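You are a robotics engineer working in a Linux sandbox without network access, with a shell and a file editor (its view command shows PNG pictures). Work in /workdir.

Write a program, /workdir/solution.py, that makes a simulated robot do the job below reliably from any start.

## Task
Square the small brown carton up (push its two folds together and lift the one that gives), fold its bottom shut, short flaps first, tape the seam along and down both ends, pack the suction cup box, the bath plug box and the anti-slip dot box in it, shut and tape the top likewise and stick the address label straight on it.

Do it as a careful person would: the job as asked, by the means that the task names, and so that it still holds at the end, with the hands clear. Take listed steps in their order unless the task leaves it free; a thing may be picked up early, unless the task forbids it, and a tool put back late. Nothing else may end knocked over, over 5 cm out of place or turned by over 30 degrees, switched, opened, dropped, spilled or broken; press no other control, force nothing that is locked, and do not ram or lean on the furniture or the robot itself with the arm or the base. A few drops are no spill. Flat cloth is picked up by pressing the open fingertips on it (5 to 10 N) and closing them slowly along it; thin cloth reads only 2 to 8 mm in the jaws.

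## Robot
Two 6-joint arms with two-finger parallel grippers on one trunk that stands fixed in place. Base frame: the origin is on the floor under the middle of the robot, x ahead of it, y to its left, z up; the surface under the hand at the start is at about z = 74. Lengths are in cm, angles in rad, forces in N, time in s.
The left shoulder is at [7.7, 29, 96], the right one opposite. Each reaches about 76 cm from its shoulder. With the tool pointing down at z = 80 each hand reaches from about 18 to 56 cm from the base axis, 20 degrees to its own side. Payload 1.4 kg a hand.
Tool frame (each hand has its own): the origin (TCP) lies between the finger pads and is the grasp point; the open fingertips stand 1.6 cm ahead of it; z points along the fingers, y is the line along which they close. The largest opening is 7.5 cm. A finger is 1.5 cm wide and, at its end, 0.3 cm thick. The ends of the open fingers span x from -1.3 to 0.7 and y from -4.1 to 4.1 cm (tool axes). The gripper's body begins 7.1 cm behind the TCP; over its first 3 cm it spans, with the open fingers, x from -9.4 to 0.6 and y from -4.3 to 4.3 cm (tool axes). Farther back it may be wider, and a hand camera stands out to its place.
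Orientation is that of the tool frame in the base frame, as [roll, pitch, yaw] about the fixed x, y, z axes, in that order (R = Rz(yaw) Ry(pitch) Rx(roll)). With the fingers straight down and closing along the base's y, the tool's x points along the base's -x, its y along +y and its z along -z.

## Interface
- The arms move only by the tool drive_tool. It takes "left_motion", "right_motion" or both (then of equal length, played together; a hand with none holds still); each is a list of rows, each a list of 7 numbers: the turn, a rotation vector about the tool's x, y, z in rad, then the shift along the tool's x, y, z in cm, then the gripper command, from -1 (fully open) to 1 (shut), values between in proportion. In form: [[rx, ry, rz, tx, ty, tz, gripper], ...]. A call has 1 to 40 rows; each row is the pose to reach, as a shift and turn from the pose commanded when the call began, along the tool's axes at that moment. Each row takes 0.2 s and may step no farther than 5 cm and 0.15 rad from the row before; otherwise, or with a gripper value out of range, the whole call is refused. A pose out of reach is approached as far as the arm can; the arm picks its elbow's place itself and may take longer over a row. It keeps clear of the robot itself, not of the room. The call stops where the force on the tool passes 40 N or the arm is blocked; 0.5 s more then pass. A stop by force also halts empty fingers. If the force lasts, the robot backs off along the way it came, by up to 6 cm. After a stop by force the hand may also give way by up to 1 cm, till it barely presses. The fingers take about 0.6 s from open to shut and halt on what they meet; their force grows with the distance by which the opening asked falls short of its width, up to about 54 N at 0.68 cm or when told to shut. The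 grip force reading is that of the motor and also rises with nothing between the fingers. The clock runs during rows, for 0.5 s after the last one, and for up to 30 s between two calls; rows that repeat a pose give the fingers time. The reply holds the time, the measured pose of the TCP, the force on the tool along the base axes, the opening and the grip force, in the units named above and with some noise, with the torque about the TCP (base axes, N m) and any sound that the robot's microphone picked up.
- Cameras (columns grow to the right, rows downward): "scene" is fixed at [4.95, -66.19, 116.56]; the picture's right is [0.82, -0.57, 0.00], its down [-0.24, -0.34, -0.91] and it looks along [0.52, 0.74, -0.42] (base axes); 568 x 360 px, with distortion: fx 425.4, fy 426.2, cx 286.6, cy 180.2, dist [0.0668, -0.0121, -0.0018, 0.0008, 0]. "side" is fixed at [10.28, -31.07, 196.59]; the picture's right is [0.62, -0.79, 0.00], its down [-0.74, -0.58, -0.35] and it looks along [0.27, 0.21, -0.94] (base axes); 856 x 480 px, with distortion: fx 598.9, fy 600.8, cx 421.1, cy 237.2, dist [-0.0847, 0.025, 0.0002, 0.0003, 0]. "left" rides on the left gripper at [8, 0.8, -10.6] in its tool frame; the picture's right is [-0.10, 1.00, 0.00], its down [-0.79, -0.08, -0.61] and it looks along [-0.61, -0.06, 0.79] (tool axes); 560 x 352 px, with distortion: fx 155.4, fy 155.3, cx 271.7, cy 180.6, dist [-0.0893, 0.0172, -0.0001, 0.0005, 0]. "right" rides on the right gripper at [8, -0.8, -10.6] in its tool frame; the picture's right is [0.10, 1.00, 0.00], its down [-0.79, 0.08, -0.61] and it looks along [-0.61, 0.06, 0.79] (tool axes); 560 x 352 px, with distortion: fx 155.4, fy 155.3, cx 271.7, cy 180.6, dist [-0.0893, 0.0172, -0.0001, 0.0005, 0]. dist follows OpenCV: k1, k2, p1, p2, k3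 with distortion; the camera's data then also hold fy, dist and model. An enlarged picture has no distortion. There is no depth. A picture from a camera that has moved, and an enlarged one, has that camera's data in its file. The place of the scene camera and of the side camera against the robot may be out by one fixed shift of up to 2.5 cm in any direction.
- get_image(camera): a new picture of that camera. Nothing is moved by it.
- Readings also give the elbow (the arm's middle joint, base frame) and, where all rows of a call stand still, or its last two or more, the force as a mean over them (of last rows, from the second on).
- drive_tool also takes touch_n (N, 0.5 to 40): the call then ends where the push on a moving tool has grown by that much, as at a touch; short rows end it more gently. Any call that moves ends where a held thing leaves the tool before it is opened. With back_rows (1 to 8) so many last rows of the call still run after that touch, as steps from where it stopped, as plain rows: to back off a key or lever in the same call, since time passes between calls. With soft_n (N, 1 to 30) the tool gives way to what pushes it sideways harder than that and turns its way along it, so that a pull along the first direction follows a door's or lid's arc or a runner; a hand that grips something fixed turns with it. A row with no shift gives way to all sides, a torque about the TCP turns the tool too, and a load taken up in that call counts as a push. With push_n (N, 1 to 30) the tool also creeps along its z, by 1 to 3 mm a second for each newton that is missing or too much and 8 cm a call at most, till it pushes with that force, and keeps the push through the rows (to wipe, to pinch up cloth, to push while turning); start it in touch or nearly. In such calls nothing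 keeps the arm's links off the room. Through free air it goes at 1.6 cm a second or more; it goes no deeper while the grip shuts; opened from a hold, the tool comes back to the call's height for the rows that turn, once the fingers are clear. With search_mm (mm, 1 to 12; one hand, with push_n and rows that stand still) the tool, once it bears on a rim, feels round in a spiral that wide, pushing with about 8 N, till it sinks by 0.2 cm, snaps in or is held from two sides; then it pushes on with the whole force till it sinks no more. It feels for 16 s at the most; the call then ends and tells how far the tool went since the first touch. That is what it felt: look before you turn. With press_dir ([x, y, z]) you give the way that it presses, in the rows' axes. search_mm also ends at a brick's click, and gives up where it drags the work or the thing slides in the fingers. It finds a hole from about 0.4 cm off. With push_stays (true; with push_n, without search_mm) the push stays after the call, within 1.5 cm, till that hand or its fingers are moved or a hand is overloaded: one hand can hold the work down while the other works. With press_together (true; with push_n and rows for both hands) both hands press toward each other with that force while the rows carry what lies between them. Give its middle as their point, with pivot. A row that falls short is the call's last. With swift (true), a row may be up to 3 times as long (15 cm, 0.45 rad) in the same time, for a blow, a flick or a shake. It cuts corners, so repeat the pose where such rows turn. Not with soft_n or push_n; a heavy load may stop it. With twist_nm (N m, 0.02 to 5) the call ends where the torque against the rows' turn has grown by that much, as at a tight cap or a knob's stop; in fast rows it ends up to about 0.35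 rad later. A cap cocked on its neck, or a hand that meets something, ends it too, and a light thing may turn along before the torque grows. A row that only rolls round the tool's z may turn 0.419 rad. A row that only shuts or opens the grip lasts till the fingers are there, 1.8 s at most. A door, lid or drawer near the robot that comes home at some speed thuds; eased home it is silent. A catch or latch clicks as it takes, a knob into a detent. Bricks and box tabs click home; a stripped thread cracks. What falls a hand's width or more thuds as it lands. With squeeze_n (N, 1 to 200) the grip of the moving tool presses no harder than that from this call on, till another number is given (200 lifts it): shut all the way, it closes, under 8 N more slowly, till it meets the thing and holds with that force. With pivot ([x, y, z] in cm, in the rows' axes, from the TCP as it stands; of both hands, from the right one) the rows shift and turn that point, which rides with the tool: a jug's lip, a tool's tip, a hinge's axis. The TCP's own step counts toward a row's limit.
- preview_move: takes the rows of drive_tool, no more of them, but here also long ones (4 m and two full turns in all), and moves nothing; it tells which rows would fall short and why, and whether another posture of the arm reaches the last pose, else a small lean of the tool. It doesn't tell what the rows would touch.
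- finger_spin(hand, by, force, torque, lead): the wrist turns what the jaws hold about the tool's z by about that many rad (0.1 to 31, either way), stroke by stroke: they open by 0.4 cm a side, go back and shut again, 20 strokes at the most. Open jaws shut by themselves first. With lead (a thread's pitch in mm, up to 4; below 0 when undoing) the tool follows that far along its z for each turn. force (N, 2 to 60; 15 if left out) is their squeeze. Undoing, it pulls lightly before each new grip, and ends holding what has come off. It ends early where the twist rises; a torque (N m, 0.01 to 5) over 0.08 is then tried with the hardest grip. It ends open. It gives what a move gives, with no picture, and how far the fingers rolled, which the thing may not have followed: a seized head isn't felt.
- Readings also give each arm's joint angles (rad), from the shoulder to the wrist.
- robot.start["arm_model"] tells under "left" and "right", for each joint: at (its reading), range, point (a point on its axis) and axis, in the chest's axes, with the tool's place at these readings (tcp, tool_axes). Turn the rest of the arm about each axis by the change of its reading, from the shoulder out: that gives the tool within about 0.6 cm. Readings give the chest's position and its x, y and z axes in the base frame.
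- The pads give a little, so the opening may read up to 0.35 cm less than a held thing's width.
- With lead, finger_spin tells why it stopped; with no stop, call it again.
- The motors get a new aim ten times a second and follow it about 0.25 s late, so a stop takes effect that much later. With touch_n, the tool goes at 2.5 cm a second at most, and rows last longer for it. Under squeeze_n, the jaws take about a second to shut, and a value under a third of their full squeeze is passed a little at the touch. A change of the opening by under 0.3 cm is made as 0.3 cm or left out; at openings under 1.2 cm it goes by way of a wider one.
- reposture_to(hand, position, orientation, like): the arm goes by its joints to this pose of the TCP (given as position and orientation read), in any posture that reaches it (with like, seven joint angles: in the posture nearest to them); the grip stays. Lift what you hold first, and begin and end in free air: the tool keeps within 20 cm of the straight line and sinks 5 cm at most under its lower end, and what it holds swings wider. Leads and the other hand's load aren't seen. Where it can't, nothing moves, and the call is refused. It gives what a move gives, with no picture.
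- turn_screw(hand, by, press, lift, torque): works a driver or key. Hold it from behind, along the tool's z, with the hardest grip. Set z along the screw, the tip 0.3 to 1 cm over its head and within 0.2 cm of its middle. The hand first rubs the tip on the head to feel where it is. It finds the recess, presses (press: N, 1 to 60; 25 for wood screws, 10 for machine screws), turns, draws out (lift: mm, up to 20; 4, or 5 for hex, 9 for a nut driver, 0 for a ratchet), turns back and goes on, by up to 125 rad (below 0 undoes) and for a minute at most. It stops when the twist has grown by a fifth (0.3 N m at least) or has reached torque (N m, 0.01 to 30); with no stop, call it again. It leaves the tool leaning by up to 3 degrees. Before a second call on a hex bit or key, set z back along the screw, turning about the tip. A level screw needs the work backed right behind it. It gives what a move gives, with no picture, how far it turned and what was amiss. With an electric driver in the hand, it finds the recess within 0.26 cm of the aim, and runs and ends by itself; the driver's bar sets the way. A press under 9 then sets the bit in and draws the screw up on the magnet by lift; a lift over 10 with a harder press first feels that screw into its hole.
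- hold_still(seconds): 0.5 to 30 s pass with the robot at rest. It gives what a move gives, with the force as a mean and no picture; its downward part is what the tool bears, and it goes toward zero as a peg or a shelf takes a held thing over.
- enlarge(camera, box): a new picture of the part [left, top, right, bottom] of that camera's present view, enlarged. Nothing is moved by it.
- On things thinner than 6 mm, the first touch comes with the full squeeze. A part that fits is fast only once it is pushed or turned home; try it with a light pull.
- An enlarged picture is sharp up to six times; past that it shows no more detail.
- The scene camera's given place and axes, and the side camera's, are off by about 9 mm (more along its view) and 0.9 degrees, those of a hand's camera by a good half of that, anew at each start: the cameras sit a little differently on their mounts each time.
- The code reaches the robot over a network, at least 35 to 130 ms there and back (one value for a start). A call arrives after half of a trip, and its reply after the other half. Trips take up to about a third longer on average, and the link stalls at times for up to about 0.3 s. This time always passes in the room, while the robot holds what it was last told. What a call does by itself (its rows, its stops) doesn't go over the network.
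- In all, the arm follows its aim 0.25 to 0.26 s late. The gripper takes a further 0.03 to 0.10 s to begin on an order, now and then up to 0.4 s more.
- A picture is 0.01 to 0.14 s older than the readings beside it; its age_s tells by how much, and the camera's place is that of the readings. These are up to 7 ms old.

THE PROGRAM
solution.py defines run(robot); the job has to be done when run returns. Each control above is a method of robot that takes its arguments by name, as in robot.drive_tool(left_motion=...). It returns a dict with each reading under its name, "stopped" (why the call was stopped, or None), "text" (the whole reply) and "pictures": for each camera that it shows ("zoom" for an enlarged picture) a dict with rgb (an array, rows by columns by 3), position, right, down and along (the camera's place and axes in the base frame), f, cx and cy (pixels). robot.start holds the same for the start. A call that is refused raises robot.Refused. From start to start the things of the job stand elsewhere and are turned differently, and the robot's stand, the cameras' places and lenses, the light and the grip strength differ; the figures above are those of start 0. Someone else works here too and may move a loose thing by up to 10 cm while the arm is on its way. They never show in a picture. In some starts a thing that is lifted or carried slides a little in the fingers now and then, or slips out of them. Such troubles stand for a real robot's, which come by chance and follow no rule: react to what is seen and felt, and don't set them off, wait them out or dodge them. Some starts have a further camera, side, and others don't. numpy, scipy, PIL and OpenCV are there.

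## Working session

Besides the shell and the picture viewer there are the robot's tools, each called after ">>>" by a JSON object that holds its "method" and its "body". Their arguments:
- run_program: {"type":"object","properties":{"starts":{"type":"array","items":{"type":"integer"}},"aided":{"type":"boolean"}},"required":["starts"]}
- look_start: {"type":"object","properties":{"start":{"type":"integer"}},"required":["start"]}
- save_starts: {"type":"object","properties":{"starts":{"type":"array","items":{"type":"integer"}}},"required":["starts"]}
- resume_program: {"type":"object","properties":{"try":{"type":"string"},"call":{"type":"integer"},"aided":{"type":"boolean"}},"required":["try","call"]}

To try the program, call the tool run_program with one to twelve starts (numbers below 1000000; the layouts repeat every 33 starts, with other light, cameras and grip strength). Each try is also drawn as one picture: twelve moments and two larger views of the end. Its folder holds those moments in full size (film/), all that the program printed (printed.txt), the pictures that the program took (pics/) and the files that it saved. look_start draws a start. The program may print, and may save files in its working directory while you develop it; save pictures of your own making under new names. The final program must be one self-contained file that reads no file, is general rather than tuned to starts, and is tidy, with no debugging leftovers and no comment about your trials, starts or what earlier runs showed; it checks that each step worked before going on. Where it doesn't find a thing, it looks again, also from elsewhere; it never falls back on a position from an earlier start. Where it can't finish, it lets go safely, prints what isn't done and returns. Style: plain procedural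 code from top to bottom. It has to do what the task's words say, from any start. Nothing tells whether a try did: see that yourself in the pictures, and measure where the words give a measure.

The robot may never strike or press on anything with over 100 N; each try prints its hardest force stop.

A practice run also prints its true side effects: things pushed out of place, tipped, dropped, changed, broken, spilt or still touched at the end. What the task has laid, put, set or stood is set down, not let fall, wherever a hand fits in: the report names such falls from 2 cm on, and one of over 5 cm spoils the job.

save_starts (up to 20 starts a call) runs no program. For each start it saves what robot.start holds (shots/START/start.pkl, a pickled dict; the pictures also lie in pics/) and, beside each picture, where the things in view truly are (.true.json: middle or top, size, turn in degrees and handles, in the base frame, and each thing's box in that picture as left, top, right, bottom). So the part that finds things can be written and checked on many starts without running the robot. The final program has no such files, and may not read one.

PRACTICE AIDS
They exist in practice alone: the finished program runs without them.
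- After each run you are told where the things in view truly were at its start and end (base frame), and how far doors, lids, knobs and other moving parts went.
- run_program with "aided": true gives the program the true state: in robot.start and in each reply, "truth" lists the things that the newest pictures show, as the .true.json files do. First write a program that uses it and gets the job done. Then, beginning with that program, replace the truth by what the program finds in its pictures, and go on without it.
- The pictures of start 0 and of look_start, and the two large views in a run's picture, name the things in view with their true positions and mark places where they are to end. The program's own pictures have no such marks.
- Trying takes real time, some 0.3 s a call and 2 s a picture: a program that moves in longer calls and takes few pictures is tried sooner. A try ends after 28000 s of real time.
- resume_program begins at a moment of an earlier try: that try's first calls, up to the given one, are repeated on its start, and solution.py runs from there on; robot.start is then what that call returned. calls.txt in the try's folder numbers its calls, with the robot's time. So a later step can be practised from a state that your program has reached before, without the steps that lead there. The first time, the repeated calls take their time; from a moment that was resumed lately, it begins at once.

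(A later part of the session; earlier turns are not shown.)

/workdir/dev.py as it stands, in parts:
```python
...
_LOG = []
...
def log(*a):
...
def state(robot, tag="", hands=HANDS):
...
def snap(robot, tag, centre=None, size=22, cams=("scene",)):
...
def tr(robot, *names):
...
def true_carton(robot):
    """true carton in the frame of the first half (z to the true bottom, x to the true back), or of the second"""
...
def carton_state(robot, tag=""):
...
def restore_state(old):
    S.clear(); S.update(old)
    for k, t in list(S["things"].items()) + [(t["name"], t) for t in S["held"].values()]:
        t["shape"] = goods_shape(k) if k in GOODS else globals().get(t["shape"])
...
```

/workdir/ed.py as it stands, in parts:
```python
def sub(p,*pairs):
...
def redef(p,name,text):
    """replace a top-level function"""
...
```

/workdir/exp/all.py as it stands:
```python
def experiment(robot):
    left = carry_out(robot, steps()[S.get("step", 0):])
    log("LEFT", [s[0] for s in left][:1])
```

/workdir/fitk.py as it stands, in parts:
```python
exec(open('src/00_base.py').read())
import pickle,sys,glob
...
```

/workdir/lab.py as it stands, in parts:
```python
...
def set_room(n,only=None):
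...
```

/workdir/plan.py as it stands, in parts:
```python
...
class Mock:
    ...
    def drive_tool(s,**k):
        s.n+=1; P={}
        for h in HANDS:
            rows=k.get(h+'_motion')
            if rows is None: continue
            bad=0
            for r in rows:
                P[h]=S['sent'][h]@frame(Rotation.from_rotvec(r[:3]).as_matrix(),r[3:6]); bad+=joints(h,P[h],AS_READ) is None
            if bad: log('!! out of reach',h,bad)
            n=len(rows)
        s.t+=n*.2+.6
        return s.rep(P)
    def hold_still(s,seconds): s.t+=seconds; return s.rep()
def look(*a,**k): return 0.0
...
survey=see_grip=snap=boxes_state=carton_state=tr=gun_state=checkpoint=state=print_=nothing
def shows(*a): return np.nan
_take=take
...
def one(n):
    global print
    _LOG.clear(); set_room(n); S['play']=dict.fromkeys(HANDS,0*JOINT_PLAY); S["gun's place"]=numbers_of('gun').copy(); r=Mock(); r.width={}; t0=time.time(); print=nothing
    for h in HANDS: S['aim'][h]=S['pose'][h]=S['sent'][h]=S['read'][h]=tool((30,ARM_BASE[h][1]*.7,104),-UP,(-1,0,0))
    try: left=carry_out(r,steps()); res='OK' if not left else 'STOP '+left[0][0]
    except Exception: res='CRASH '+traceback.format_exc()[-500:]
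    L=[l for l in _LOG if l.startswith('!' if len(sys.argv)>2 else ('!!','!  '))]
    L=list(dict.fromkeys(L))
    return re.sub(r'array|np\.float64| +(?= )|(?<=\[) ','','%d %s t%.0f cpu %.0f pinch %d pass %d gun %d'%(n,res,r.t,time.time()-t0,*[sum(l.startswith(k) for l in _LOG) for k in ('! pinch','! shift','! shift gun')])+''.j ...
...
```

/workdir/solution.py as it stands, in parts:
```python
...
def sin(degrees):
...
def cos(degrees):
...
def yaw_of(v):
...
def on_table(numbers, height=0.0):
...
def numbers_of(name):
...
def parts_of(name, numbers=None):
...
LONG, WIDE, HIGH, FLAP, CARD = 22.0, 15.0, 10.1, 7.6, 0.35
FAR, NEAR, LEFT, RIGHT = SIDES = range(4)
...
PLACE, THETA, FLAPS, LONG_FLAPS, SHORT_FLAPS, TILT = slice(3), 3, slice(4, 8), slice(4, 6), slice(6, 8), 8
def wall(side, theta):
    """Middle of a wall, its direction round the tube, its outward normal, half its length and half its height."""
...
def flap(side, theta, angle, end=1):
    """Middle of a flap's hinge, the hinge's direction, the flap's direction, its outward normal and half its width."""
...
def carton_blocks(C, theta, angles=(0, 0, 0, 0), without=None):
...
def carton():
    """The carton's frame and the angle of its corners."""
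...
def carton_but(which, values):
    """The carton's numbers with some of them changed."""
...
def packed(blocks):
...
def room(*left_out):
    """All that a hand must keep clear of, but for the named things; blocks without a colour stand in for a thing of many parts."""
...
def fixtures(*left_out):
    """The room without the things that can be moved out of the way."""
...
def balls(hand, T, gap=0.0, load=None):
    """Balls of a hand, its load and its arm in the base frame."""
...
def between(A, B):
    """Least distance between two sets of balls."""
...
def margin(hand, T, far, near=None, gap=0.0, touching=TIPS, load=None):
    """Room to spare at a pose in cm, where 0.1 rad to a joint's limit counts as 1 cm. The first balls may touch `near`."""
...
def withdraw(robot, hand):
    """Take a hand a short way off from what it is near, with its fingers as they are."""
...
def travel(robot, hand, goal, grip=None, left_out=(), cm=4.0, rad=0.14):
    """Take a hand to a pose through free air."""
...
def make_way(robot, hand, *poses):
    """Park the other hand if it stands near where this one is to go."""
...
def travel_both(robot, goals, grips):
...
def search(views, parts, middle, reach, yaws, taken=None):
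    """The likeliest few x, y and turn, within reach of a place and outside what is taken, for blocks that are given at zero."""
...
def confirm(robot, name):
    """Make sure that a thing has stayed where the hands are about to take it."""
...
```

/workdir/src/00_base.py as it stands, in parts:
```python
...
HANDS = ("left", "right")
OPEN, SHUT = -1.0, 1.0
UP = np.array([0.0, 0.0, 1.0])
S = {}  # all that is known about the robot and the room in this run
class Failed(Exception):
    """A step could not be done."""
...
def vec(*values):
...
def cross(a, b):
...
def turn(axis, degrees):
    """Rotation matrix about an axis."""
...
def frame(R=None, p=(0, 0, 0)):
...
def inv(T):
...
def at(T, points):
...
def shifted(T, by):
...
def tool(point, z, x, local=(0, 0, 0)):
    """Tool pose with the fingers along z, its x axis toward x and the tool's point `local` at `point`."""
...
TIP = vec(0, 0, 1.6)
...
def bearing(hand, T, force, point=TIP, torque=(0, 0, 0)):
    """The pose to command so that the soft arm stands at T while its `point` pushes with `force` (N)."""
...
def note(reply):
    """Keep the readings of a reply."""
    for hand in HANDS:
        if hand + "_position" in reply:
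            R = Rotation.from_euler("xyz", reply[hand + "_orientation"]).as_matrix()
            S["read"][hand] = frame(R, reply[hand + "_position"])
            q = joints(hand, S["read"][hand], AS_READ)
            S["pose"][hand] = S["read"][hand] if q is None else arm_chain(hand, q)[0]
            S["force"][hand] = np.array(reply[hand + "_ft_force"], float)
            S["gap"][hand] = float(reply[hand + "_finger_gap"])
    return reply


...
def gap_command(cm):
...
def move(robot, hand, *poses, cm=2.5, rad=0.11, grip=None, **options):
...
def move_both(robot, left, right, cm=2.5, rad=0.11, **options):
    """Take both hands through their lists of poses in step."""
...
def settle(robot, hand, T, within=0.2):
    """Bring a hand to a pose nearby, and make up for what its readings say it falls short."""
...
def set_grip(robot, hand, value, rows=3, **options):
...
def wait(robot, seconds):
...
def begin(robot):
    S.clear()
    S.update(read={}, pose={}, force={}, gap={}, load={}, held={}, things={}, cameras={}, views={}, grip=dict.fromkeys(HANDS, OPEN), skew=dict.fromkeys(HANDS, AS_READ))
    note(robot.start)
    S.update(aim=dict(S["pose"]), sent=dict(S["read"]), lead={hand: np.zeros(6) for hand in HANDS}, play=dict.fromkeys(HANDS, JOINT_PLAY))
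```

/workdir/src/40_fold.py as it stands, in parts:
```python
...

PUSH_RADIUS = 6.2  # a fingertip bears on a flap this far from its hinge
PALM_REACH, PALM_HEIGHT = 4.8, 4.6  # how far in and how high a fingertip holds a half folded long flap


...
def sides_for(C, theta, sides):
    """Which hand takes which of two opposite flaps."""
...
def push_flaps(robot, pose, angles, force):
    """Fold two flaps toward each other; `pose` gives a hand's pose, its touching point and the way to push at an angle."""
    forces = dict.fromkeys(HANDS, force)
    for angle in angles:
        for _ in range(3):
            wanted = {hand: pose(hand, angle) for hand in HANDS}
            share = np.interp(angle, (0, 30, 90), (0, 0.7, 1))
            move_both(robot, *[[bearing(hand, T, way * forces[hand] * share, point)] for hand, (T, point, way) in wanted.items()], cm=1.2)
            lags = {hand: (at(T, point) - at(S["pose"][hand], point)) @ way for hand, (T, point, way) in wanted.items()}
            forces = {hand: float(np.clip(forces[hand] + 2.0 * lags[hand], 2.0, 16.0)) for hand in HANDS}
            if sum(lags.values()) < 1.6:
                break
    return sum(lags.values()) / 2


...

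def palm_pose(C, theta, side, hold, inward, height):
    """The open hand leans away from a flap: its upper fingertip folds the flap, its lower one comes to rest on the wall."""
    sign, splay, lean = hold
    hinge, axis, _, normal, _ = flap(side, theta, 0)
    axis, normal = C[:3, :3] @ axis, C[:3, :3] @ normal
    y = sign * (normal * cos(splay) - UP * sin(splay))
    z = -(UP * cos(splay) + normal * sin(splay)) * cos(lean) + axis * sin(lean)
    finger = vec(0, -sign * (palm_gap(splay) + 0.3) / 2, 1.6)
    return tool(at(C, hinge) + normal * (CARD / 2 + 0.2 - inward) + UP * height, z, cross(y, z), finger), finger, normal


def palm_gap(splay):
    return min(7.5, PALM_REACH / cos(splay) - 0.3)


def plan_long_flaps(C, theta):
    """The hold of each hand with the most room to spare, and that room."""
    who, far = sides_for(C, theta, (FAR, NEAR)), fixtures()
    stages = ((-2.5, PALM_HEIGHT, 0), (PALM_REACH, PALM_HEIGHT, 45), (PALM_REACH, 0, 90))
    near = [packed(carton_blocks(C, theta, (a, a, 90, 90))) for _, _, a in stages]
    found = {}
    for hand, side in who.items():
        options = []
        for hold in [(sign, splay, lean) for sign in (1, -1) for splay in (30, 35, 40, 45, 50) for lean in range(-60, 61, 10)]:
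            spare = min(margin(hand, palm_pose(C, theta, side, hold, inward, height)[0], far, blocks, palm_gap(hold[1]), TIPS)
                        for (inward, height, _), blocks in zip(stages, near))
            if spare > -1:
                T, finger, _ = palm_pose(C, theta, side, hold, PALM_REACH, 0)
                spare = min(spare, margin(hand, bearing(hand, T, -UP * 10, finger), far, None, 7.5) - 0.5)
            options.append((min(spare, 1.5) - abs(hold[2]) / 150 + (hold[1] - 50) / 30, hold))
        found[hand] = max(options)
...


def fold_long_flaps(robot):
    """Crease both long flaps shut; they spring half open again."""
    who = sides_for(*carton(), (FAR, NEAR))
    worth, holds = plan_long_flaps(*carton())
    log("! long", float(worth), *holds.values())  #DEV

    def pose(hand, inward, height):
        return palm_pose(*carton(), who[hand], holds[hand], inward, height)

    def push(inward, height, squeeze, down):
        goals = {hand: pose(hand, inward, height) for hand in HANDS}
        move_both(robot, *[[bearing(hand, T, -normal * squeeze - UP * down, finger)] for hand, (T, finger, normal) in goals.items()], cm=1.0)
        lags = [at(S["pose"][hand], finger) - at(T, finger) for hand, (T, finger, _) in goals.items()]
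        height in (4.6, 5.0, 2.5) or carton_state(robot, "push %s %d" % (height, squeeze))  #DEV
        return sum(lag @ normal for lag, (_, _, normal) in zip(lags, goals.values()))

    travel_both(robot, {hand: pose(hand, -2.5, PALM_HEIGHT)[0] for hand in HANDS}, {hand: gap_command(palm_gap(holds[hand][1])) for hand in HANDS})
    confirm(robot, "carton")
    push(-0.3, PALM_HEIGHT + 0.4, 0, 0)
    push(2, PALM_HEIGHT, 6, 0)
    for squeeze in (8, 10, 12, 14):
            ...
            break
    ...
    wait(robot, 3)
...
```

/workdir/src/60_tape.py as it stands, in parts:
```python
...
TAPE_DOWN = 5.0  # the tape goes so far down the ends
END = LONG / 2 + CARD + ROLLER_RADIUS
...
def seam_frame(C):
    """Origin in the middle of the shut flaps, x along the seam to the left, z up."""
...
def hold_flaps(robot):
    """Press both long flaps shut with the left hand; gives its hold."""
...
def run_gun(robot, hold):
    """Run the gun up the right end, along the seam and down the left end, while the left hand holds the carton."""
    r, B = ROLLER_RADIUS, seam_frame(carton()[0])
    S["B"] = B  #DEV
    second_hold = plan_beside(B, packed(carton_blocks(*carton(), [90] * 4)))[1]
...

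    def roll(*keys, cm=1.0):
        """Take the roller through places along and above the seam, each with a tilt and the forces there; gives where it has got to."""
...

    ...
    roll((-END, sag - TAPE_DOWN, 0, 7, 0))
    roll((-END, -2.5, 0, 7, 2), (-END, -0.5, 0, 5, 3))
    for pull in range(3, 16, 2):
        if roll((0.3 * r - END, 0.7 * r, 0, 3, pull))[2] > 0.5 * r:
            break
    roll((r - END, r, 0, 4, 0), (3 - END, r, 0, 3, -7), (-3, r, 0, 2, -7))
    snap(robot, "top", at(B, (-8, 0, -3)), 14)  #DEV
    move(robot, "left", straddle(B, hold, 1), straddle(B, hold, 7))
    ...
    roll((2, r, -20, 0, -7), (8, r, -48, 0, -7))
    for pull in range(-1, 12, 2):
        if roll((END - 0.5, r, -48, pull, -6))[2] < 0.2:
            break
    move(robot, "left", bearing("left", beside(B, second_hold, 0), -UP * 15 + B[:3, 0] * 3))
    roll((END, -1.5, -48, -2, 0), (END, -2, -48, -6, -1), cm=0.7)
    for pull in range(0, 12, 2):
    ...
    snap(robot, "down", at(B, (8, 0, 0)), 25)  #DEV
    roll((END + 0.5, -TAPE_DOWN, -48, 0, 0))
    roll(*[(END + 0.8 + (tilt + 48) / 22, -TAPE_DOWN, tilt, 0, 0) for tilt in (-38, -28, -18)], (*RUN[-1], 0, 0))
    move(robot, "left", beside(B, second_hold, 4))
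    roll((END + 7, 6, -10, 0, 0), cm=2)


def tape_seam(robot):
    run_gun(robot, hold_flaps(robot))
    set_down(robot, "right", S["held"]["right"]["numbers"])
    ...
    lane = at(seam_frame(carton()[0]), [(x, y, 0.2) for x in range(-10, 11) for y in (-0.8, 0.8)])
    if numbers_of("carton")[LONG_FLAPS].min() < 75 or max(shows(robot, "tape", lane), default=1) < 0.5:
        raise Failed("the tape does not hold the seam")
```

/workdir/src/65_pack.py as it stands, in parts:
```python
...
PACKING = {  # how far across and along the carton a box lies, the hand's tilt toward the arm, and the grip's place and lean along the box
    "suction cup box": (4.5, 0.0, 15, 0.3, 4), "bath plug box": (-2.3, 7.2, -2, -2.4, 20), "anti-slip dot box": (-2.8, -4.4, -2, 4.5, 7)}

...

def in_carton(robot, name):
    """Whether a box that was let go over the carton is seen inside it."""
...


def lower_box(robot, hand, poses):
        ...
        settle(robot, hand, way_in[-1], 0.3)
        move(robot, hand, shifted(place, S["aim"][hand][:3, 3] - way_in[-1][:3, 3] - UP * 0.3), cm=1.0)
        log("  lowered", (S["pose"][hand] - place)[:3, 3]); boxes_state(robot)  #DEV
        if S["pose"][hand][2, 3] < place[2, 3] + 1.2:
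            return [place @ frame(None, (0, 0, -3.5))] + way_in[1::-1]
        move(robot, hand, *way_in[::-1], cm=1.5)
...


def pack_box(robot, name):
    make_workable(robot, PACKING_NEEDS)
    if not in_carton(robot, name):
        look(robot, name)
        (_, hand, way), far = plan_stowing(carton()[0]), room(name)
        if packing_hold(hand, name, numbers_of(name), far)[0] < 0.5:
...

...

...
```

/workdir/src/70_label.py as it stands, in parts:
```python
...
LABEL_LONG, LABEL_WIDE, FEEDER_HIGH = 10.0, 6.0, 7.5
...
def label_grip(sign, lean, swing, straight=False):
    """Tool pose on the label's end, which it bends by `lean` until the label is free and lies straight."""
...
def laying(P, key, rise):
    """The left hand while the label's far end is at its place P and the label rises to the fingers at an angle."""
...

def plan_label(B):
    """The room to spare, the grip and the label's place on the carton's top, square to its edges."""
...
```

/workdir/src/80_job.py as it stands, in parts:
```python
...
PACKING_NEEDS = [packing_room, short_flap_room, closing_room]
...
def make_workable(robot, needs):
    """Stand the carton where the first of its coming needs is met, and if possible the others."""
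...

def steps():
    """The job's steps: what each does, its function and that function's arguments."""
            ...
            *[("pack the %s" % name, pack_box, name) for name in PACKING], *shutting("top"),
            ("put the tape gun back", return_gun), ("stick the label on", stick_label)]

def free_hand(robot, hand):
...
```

View /workdir/v/m.jpg

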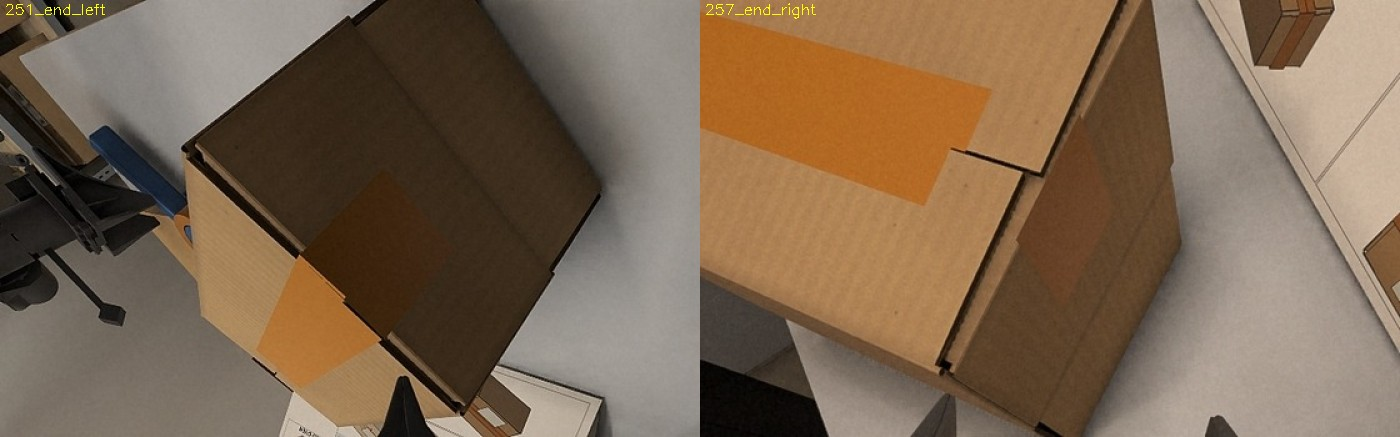

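```bash
cd /workdir && export OMP_NUM_THREADS=1 && python - <<'E'
from ed import *
sub('src/00_base.py',('''            S["gap"][hand] = float(reply[hand + "_finger_gap"])
''','''            S["gap"][hand] = float(reply[hand + "_finger_gap"])
    S["heard"] += re.findall(r"\\w+", " ".join(re.findall("heard: (.*)", reply.get("text", ""))))
'''),("cameras={}, views={}, grip","cameras={}, views={}, heard=[], grip"))
sub('dev.py',("    S.clear(); S.update(old)","    S.clear(); S.update(heard=[]); S.update(old)"))
sub('src/60_tape.py',('''    roll((-END, -2.5, 0, 7, 2), (-END, -0.5, 0, 5, 3))
    for pull in range(3, 16, 2):
        if roll((0.3 * r - END, 0.7 * r, 0, 3, pull))[2] > 0.5 * r:
            break
    roll((r - END, r, 0, 4, 0), (3 - END, r, 0, 3, -7), (-3, r, 0, 2, -7))
''','''    S["heard"].clear()
    roll((-END, -3, 0, 6, 1), (-END, -1.5, 0, 3, 0))
    for pull in range(16):
        if roll((-END, -0.3, 0, 2.5, pull))[2] > 0.6 * r:
            break
    roll((r + 0.7 - END, r, 0, 0.5 + pull / 2, -4), (3 - END, r, 0, 2, -7), (-3, r, 0, 2, -7))
'''),
('''    for pull in range(-1, 12, 2):
        if roll((END - 0.5, r, -48, pull, -6))[2] < 0.2:
            break
''','''    roll((END - 2, r, -48, 0, -6), (END - 1, r, -48, 0, -4))
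    for pull in range(12):
        if roll((END - 0.5, r, -48, pull, -4))[2] < 0.4:
            break
'''),
("roll((END, -1.5, -48, -2, 0), (END, -2, -48, -6, -1), cm=0.7)","roll((END + 0.3, -0.8, -48, 0, 0), (END, -1.2, -48, -2, 0), (END, -2, -48, -6, -1), cm=0.7)"),
('''    roll((END + 0.5, -TAPE_DOWN, -48, 0, 0))
''','''    whole = "rip" in S["heard"] and "snap" not in S["heard"]
    S["heard"].clear()
    roll((END + 0.5, -TAPE_DOWN, -48, 0, 0))
'''),
('''    roll((END + 7, 6, -10, 0, 0), cm=2)
''','''    for height in (6, 10, 14):
        roll((END + 7, height, -10, 0, 0), cm=2)
        if "snap" in S["heard"]:
            break
    return whole
'''),
('''while the left hand holds the carton."""''','''while the left hand holds the carton.

    Tells by the sounds whether the tape came off in one piece."""'''),
("    run_gun(robot, hold_flaps(robot))","    whole = run_gun(robot, hold_flaps(robot))"),
('''    if numbers_of("carton")[LONG_FLAPS].min() < 75 or''','''    if not whole or numbers_of("carton")[LONG_FLAPS].min() < 75 or'''))

sub('src/40_fold.py',("PALM_REACH, PALM_HEIGHT = 4.8, 4.6  # how far in and how high a fingertip holds a half folded long flap\n",""),
("PUSH_RADIUS = 6.2  # a fingertip bears on a flap this far from its hinge","PUSH_RADIUS, PALM_RADIUS = 6.2, 4.9  # a fingertip bears on a short and on a long flap this far from its hinge"),
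("PALM_REACH / cos(splay)","PALM_RADIUS / cos(splay)"))
redef('src/40_fold.py','palm_pose','''def palm_pose(C, theta, side, hold, angle, off=0.3):
    """The open hand leans away from a flap: its upper fingertip folds the flap, its lower one comes to rest on the wall."""
    sign, splay, lean = hold
    hinge, axis, out, face, _ = flap(side, theta, angle)
    axis, normal = C[:3, :3] @ axis, C[:3, :3] @ wall(side, theta)[2]
    y = sign * (normal * cos(splay) - UP * sin(splay))
    z = -(UP * cos(splay) + normal * sin(splay)) * cos(lean) + axis * sin(lean)
    finger = vec(0, -sign * (palm_gap(splay) + 0.3) / 2, 1.6)
    return tool(at(C, hinge + out * PALM_RADIUS + face * off), z, cross(y, z), finger), finger, -C[:3, :3] @ face
''')
redef('src/40_fold.py','plan_long_flaps','''def plan_long_flaps(C, theta):
    """The hold of each hand with the most room to spare, and that room."""
    who, far, found = sides_for(C, theta, (FAR, NEAR)), fixtures(), {}
    stages = [(angle, off, packed(carton_blocks(C, theta, (angle, angle, 90, 90)))) for angle, off in ((0, 2.8), (45, 0.3), (90, 0))]
    for hand, side in who.items():
        options = []
        for hold in product((1, -1), (30, 35, 40, 45, 50), range(-60, 61, 10)):
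            spare = min(margin(hand, palm_pose(C, theta, side, hold, angle, off)[0], far, near, palm_gap(hold[1])) for angle, off, near in stages)
            if spare > -1:
                T, finger, _ = palm_pose(C, theta, side, hold, 90)
                spare = min(spare, margin(hand, bearing(hand, T, -UP * 10, finger), far, None, 7.5) - 0.5)
            options.append((min(spare, 1.5) - abs(hold[2]) / 150 + (hold[1] - 50) / 30, hold))
        found[hand] = max(options)
    return min(worth for worth, _ in found.values()), {hand: hold for hand, (_, hold) in found.items()}
''')
redef('src/40_fold.py','fold_long_flaps','''def fold_long_flaps(robot):
    """Crease both long flaps shut; they spring half open again."""
    who = sides_for(*carton(), (FAR, NEAR))
    worth, holds = plan_long_flaps(*carton())
    log("! long", float(worth), *holds.values())  #DEV

    def pose(hand, angle, off=0.3):
        return palm_pose(*carton(), who[hand], holds[hand], angle, off)

    travel_both(robot, {hand: pose(hand, 0, 2.8)[0] for hand in HANDS}, {hand: gap_command(palm_gap(holds[hand][1])) for hand in HANDS})
    confirm(robot, "carton")
    push_flaps(robot, pose, (10, 22, 35, 48, 60, 72, 84, 94, 96), 7.0)
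    wait(robot, 3)
    carton_state(robot, "pressed")  #DEV
    move_both(robot, *[[pose(hand, *step)[0] for step in ((90, 0.3), (65, 0.6), (35, 1), (0, 1))] for hand in HANDS], cm=1.0)
    numbers_of("carton")[LONG_FLAPS] = 50
    look(robot, "carton", [carton_but(LONG_FLAPS, angles) for angles in ((45, 10), (10, 45))])
    if numbers_of("carton")[LONG_FLAPS].min() < 33:
        raise Failed("the long flaps do not stay half shut")
''')
sub('src/40_fold.py',('''            if sum(lags.values()) < 1.6:
                break
    return sum(lags.values()) / 2
''','''            flap_state(robot, angle, lags, forces)  #DEV
            if sum(lags.values()) < 1.6:
                break
'''))
open('dev.py','a').write('''def flap_state(robot, angle, lags, forces):
    if not robot.truth: return
    C, th, fl = true_carton(robot)
    log("  flap %d:" % angle, *["%.0f" % fl.get((s, 1), -99) for s in SIDES], "lag", np.round(list(lags.values()), 1), "F", np.round(list(forces.values()), 1), *(() if C is None else ((C - carton()[0])[:2, 3].round(1),)))
''')

sub('src/65_pack.py',('(-2.3, 7.2, -2, -2.4, 20)','(-2.3, 7.1, -2, -3.0, 21)'),
('''        move(robot, hand, shifted(place, S["aim"][hand][:3, 3] - way_in[-1][:3, 3] - UP * 0.3), cm=1.0)''','''        sag = S["aim"][hand][:3, 3] - way_in[-1][:3, 3]
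        move(robot, hand, shifted(place, sag), bearing(hand, shifted(place, sag), -UP * 3), cm=1.0)'''),
('''            return [place @ frame(None, (0, 0, -3.5))] + way_in[1::-1]''','''            move(robot, hand, shifted(place, sag))
            return [shifted(place, sag + UP * 4)] + way_in[1::-1]'''))
redef('src/65_pack.py','in_carton','''def in_carton(name):
    return (np.abs(at(inv(carton()[0]), on_table(numbers_of(name))[:3, 3])[:2]) < (WIDE / 2, LONG / 2)).all()
''')
sub('src/65_pack.py',('''    make_workable(robot, PACKING_NEEDS)
    if not in_carton(robot, name):
        look(robot, name)
''','''    look(robot, name, free=() if in_carton(name) else HANDS)
    if not in_carton(name):
        make_workable(robot, PACKING_NEEDS)
'''),('''        if not in_carton(robot, name):''','''        look(robot, name, free=())
        if not in_carton(name):'''))

s=open('src/70_label.py').read()
s=s[:s.index('def plan_label')]+'''def label_places():
    """The places for the label on the carton's top, square to its edges, with a liking each."""
    B = seam_frame(carton()[0])
    return [(B @ frame(turn(UP, yaw), (0, across, 0)), liking) for yaw, across, liking in ((180, 3.1, 0), (180, -3.1, -0.3), (-90, 0, -1))]


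def plan_laying(key):
    """The worth of the best place for a label in the left fingers, and that place."""
    far, near = room("carton"), packed(parts_of("carton"))
    options = [(min(2.0, *[margin("left", laying(P, key, rise), far, near, 1.2) for rise in (8, 50, 80)]), liking, P) for P, liking in label_places()]
    return max([(spare + liking, P) for spare, liking, P in options if spare > 0], key=lambda option: option[0], default=(-99, None))


def label_shows(robot, L):
    return shows(robot, "white", at(L, list(product(np.linspace(-3.5, 4, 9), (-2.5, -1.2, 0, 1.2, 2.5), [0.1]))))


def take_label(robot):
    """Pinch the label's free end with the left hand and peel it off its feeder."""
    look(robot, "carton")
    look(robot, "feeder")
    L, far, near = on_table(numbers_of("feeder"), FEEDER_HIGH), room("feeder"), packed(parts_of("feeder")[1:])

    def peeling(key):
        return [shifted(L @ label_grip(*key), UP * up - L[:3, 0] * back) for up, back in ((0, 4), (0, 0), (2, 0), (5, 1), (10, 5))]

    def worth(key):
        spare = min(2.0, *[margin("left", T, far, near, 3.0) for T in peeling(key)])
        return min(spare, plan_laying(key)[0]) - key[1] / 40 - abs(key[2]) / 30 if spare > 0 else -99

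    key = max(product((1, -1), (15, 25, 35, 45, 55), (0, 15, -15, 30, -30)), key=worth)
    log("! label", key, float(worth(key)))  #DEV
    if worth(key) < -9:
        raise Failed("the label or its place is out of reach")
    make_way(robot, "left", *peeling(key))
    travel(robot, "left", peeling(key)[0], gap_command(3))
    confirm(robot, "feeder")
    L = on_table(numbers_of("feeder"), FEEDER_HIGH)
    settle(robot, "left", peeling(key)[1])
    set_grip(robot, "left", SHUT, 5)
    state(robot, "pinched", ["left"]); tr(robot, "address"); snap(robot, "pinched", L[:3, 3], 12, ("scene", "left"))  #DEV
    S["load"]["left"] = np.array([(*at(inv(label_grip(*key, True)), (x, y, 0)), 1.2) for x in (-2, 1, 4) for y in (-2, 2)])
    move(robot, "left", *peeling(key)[2:], cm=0.7)
    tr(robot, "address"); snap(robot, "peeled", L[:3, 3] + UP * 5, 14, ("scene", "left"))  #DEV
    if np.median(label_shows(robot, L) or [0]) > 0.4:
        del S["load"]["left"]
        raise Failed("the label stays on its feeder")
    S["label's grip"] = key


def dabbing(P, key, along, height=0.0):
    """The right hand's fingertips side by side on the label."""
    return P @ tool((along, 0, height), (-sin(key[1]), sin(key[2]), -cos(key[1])), (key[0], 0, 0), TIP)


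def stick_label(robot):
    """Lay the label's far end on the carton, hold it down with the right fingertips, let go and press it on all along."""
    if "left" not in S["load"]:
        raise Failed("the label is lost")
    look(robot, "carton")
    key, far, near = S["label's grip"], room("carton"), packed(parts_of("carton"))
    P = plan_laying(key)[1]
    if P is None:
        raise Failed("the label's place is out of reach")

    def worth(press):
        spare = min(2.0, *[margin("right", dabbing(P, press, along), far, near, 4.0) for along in (4.5, -4.5)])
        if spare > -1:
            spare = min(spare, between(balls("left", laying(P, key, 8), 1.2), balls("right", dabbing(P, press, 0), 2.0)))
        return spare - (abs(press[1] - 15) + abs(press[2])) / 40

    def dab(along):
        return [dabbing(P, press, along, 1.5), dabbing(P, press, along), bearing("right", dabbing(P, press, along), -UP * 7)]

    press, on_top = max(product((1, -1), (-15, 0, 15, 30), (0, 20, -20)), key=worth), inv(seam_frame(carton()[0])) @ P
    make_way(robot, "left", laying(P, key, 30))
    travel(robot, "left", shifted(laying(P, key, 30), UP * 4))
    confirm(robot, "carton")
    P = seam_frame(carton()[0]) @ on_top
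    tr(robot, "address"); snap(robot, "over", P[:3, 3], 14)  #DEV
    settle(robot, "left", shifted(laying(P, key, 30), UP * 2.5))
    move(robot, "left", *[laying(P, key, rise) for rise in (30, 20, 10)], cm=0.6)
    tr(robot, "address"); snap(robot, "laid", P[:3, 3], 14)  #DEV
    travel(robot, "right", dabbing(P, press, 3.5, 3), gap_command(2))
    move(robot, "right", *dab(3.5), cm=0.8)
    move(robot, "right", *dab(3.5)[::-1], *dab(0.5), cm=0.8)
    del S["load"]["left"]
    set_grip(robot, "left", gap_command(1.3))
    move(robot, "left", shifted(laying(P, key, 10), UP * 0.5 - P[:3, 0] * 4), cm=0.6)
    withdraw(robot, "left")
    move(robot, "right", *dab(0.5)[::-1])
    set_grip(robot, "right", gap_command(3.6))
    for along in (-2, -4.2, 0, 2, 4.2):
        move(robot, "right", *dab(along), cm=0.8)
        move(robot, "right", *dab(along)[::-1], cm=0.8)
    move(robot, "right", dabbing(P, press, 4.2, 6))
    tr(robot, "address"); snap(robot, "done", P[:3, 3], 14, ("scene", "right")); log("want", P[:3, 3], yaw_of(P[:3, 0]))  #DEV
    if max(label_shows(robot, P), default=1) < 0.3:
        raise Failed("the label is not on the carton")
'''
open('src/70_label.py','w').write(s)
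sub('src/80_job.py',('("stick the label on", stick_label)]','("take the label", take_label), ("stick the label on", stick_label), ("take the hands clear", clear_hands)]'),
('''def steps():''','''def clear_hands(robot):
    for hand in HANDS:
        free_hand(robot, hand)


def steps():'''))
sub('plan.py',("def shows(*a): return np.nan","def shows(*a): return []"),("        s.t+=n*.2+.6\n","        s.t+=n*.2+.6; S.setdefault('heard',[]).append('rip')\n"),("    _LOG.clear(); set_room(n);","    _LOG.clear(); set_room(n); S['heard']=[];"))
E
cat > f.py <<'E'
#!/usr/bin/env python3
# final build
import glob,re
parts=[]
for f in sorted(glob.glob('/workdir/src/*.py')):
    parts.append("".join(l for l in open(f) if not l.rstrip().endswith('#DEV')).strip('\n'))
code="\n\n\n".join(parts)+"\n"
compile(code,'solution.py','exec')
for w in ('log(','state(robot','snap(','#DEV','"dev"','checkpoint'):
    for l in code.split('\n'):
        if re.search(r'(?<![\w.])'+re.escape(w),l): print('LEFTOVER',l)
open('/workdir/solution.py','w').write(code); print(len(code.split('\n')),'lines')
E
chmod +x f.py; ./f.py; python -m pyflakes solution.py 2>&1 | head; timeout 550 python plan.py all | cut -c1-170
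```

```text
LEFTOVER COLOURS = {  # hue, its spread, least and most saturation, in the plane of log(red / green) and log(blue / green)
2347 lines
python3.13: No module named pyflakes
0 OK t656 cpu 28 pinch 2 pass 6 gun 2
1 STOP tape the bottom t210 cpu 68 pinch 2 pass 1 gun 0
 !! FAILED tape the bottom the gun is out of reach
2 STOP tape the bottom t192 cpu 61 pinch 2 pass 0 gun 0
 !! FAILED tape the bottom the gun is out of reach
3 OK t667 cpu 25 pinch 2 pass 7 gun 2
4 OK t646 cpu 24 pinch 2 pass 5 gun 2
5 STOP square the carton up t111 cpu 49 pinch 0 pass 2 gun 0
 !! FAILED square the carton up a pose is out of the right arm's reach
6 OK t643 cpu 25 pinch 2 pass 5 gun 2
7 OK t659 cpu 29 pinch 2 pass 6 gun 2
8 OK t655 cpu 27 pinch 2 pass 5 gun 2
9 STOP pack the anti-slip dot box t394 cpu 271 pinch 2 pass 3 gun 1
 !! FAILED pack the anti-slip dot box the anti-slip dot box is out of reach
10 OK t657 cpu 24 pinch 2 pass 6 gun 2
11 OK t737 cpu 38 pinch 2 pass 8 gun 2
12 OK t609 cpu 33 pinch 2 pass 3 gun 1
13 OK t655 cpu 30 pinch 2 pass 6 gun 2
14 OK t674 cpu 30 pinch 2 pass 7 gun 2
15 OK t661 cpu 29 pinch 2 pass 6 gun 2
16 OK t637 cpu 24 pinch 2 pass 5 gun 2
17 OK t671 cpu 26 pinch 2 pass 7 gun 2
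18 OK t647 cpu 24 pinch 2 pass 6 gun 2
19 OK t639 cpu 47 pinch 2 pass 6 gun 2
```

```bash
cd /workdir && export OMP_NUM_THREADS=1 && (nohup python plan.py 20,21,22,23,24,25,26,27,28,29,30,31 > v/plan.txt 2>&1 &) ; sleep 3; ./b.py exp/all.py
```

```text
(no output)
```

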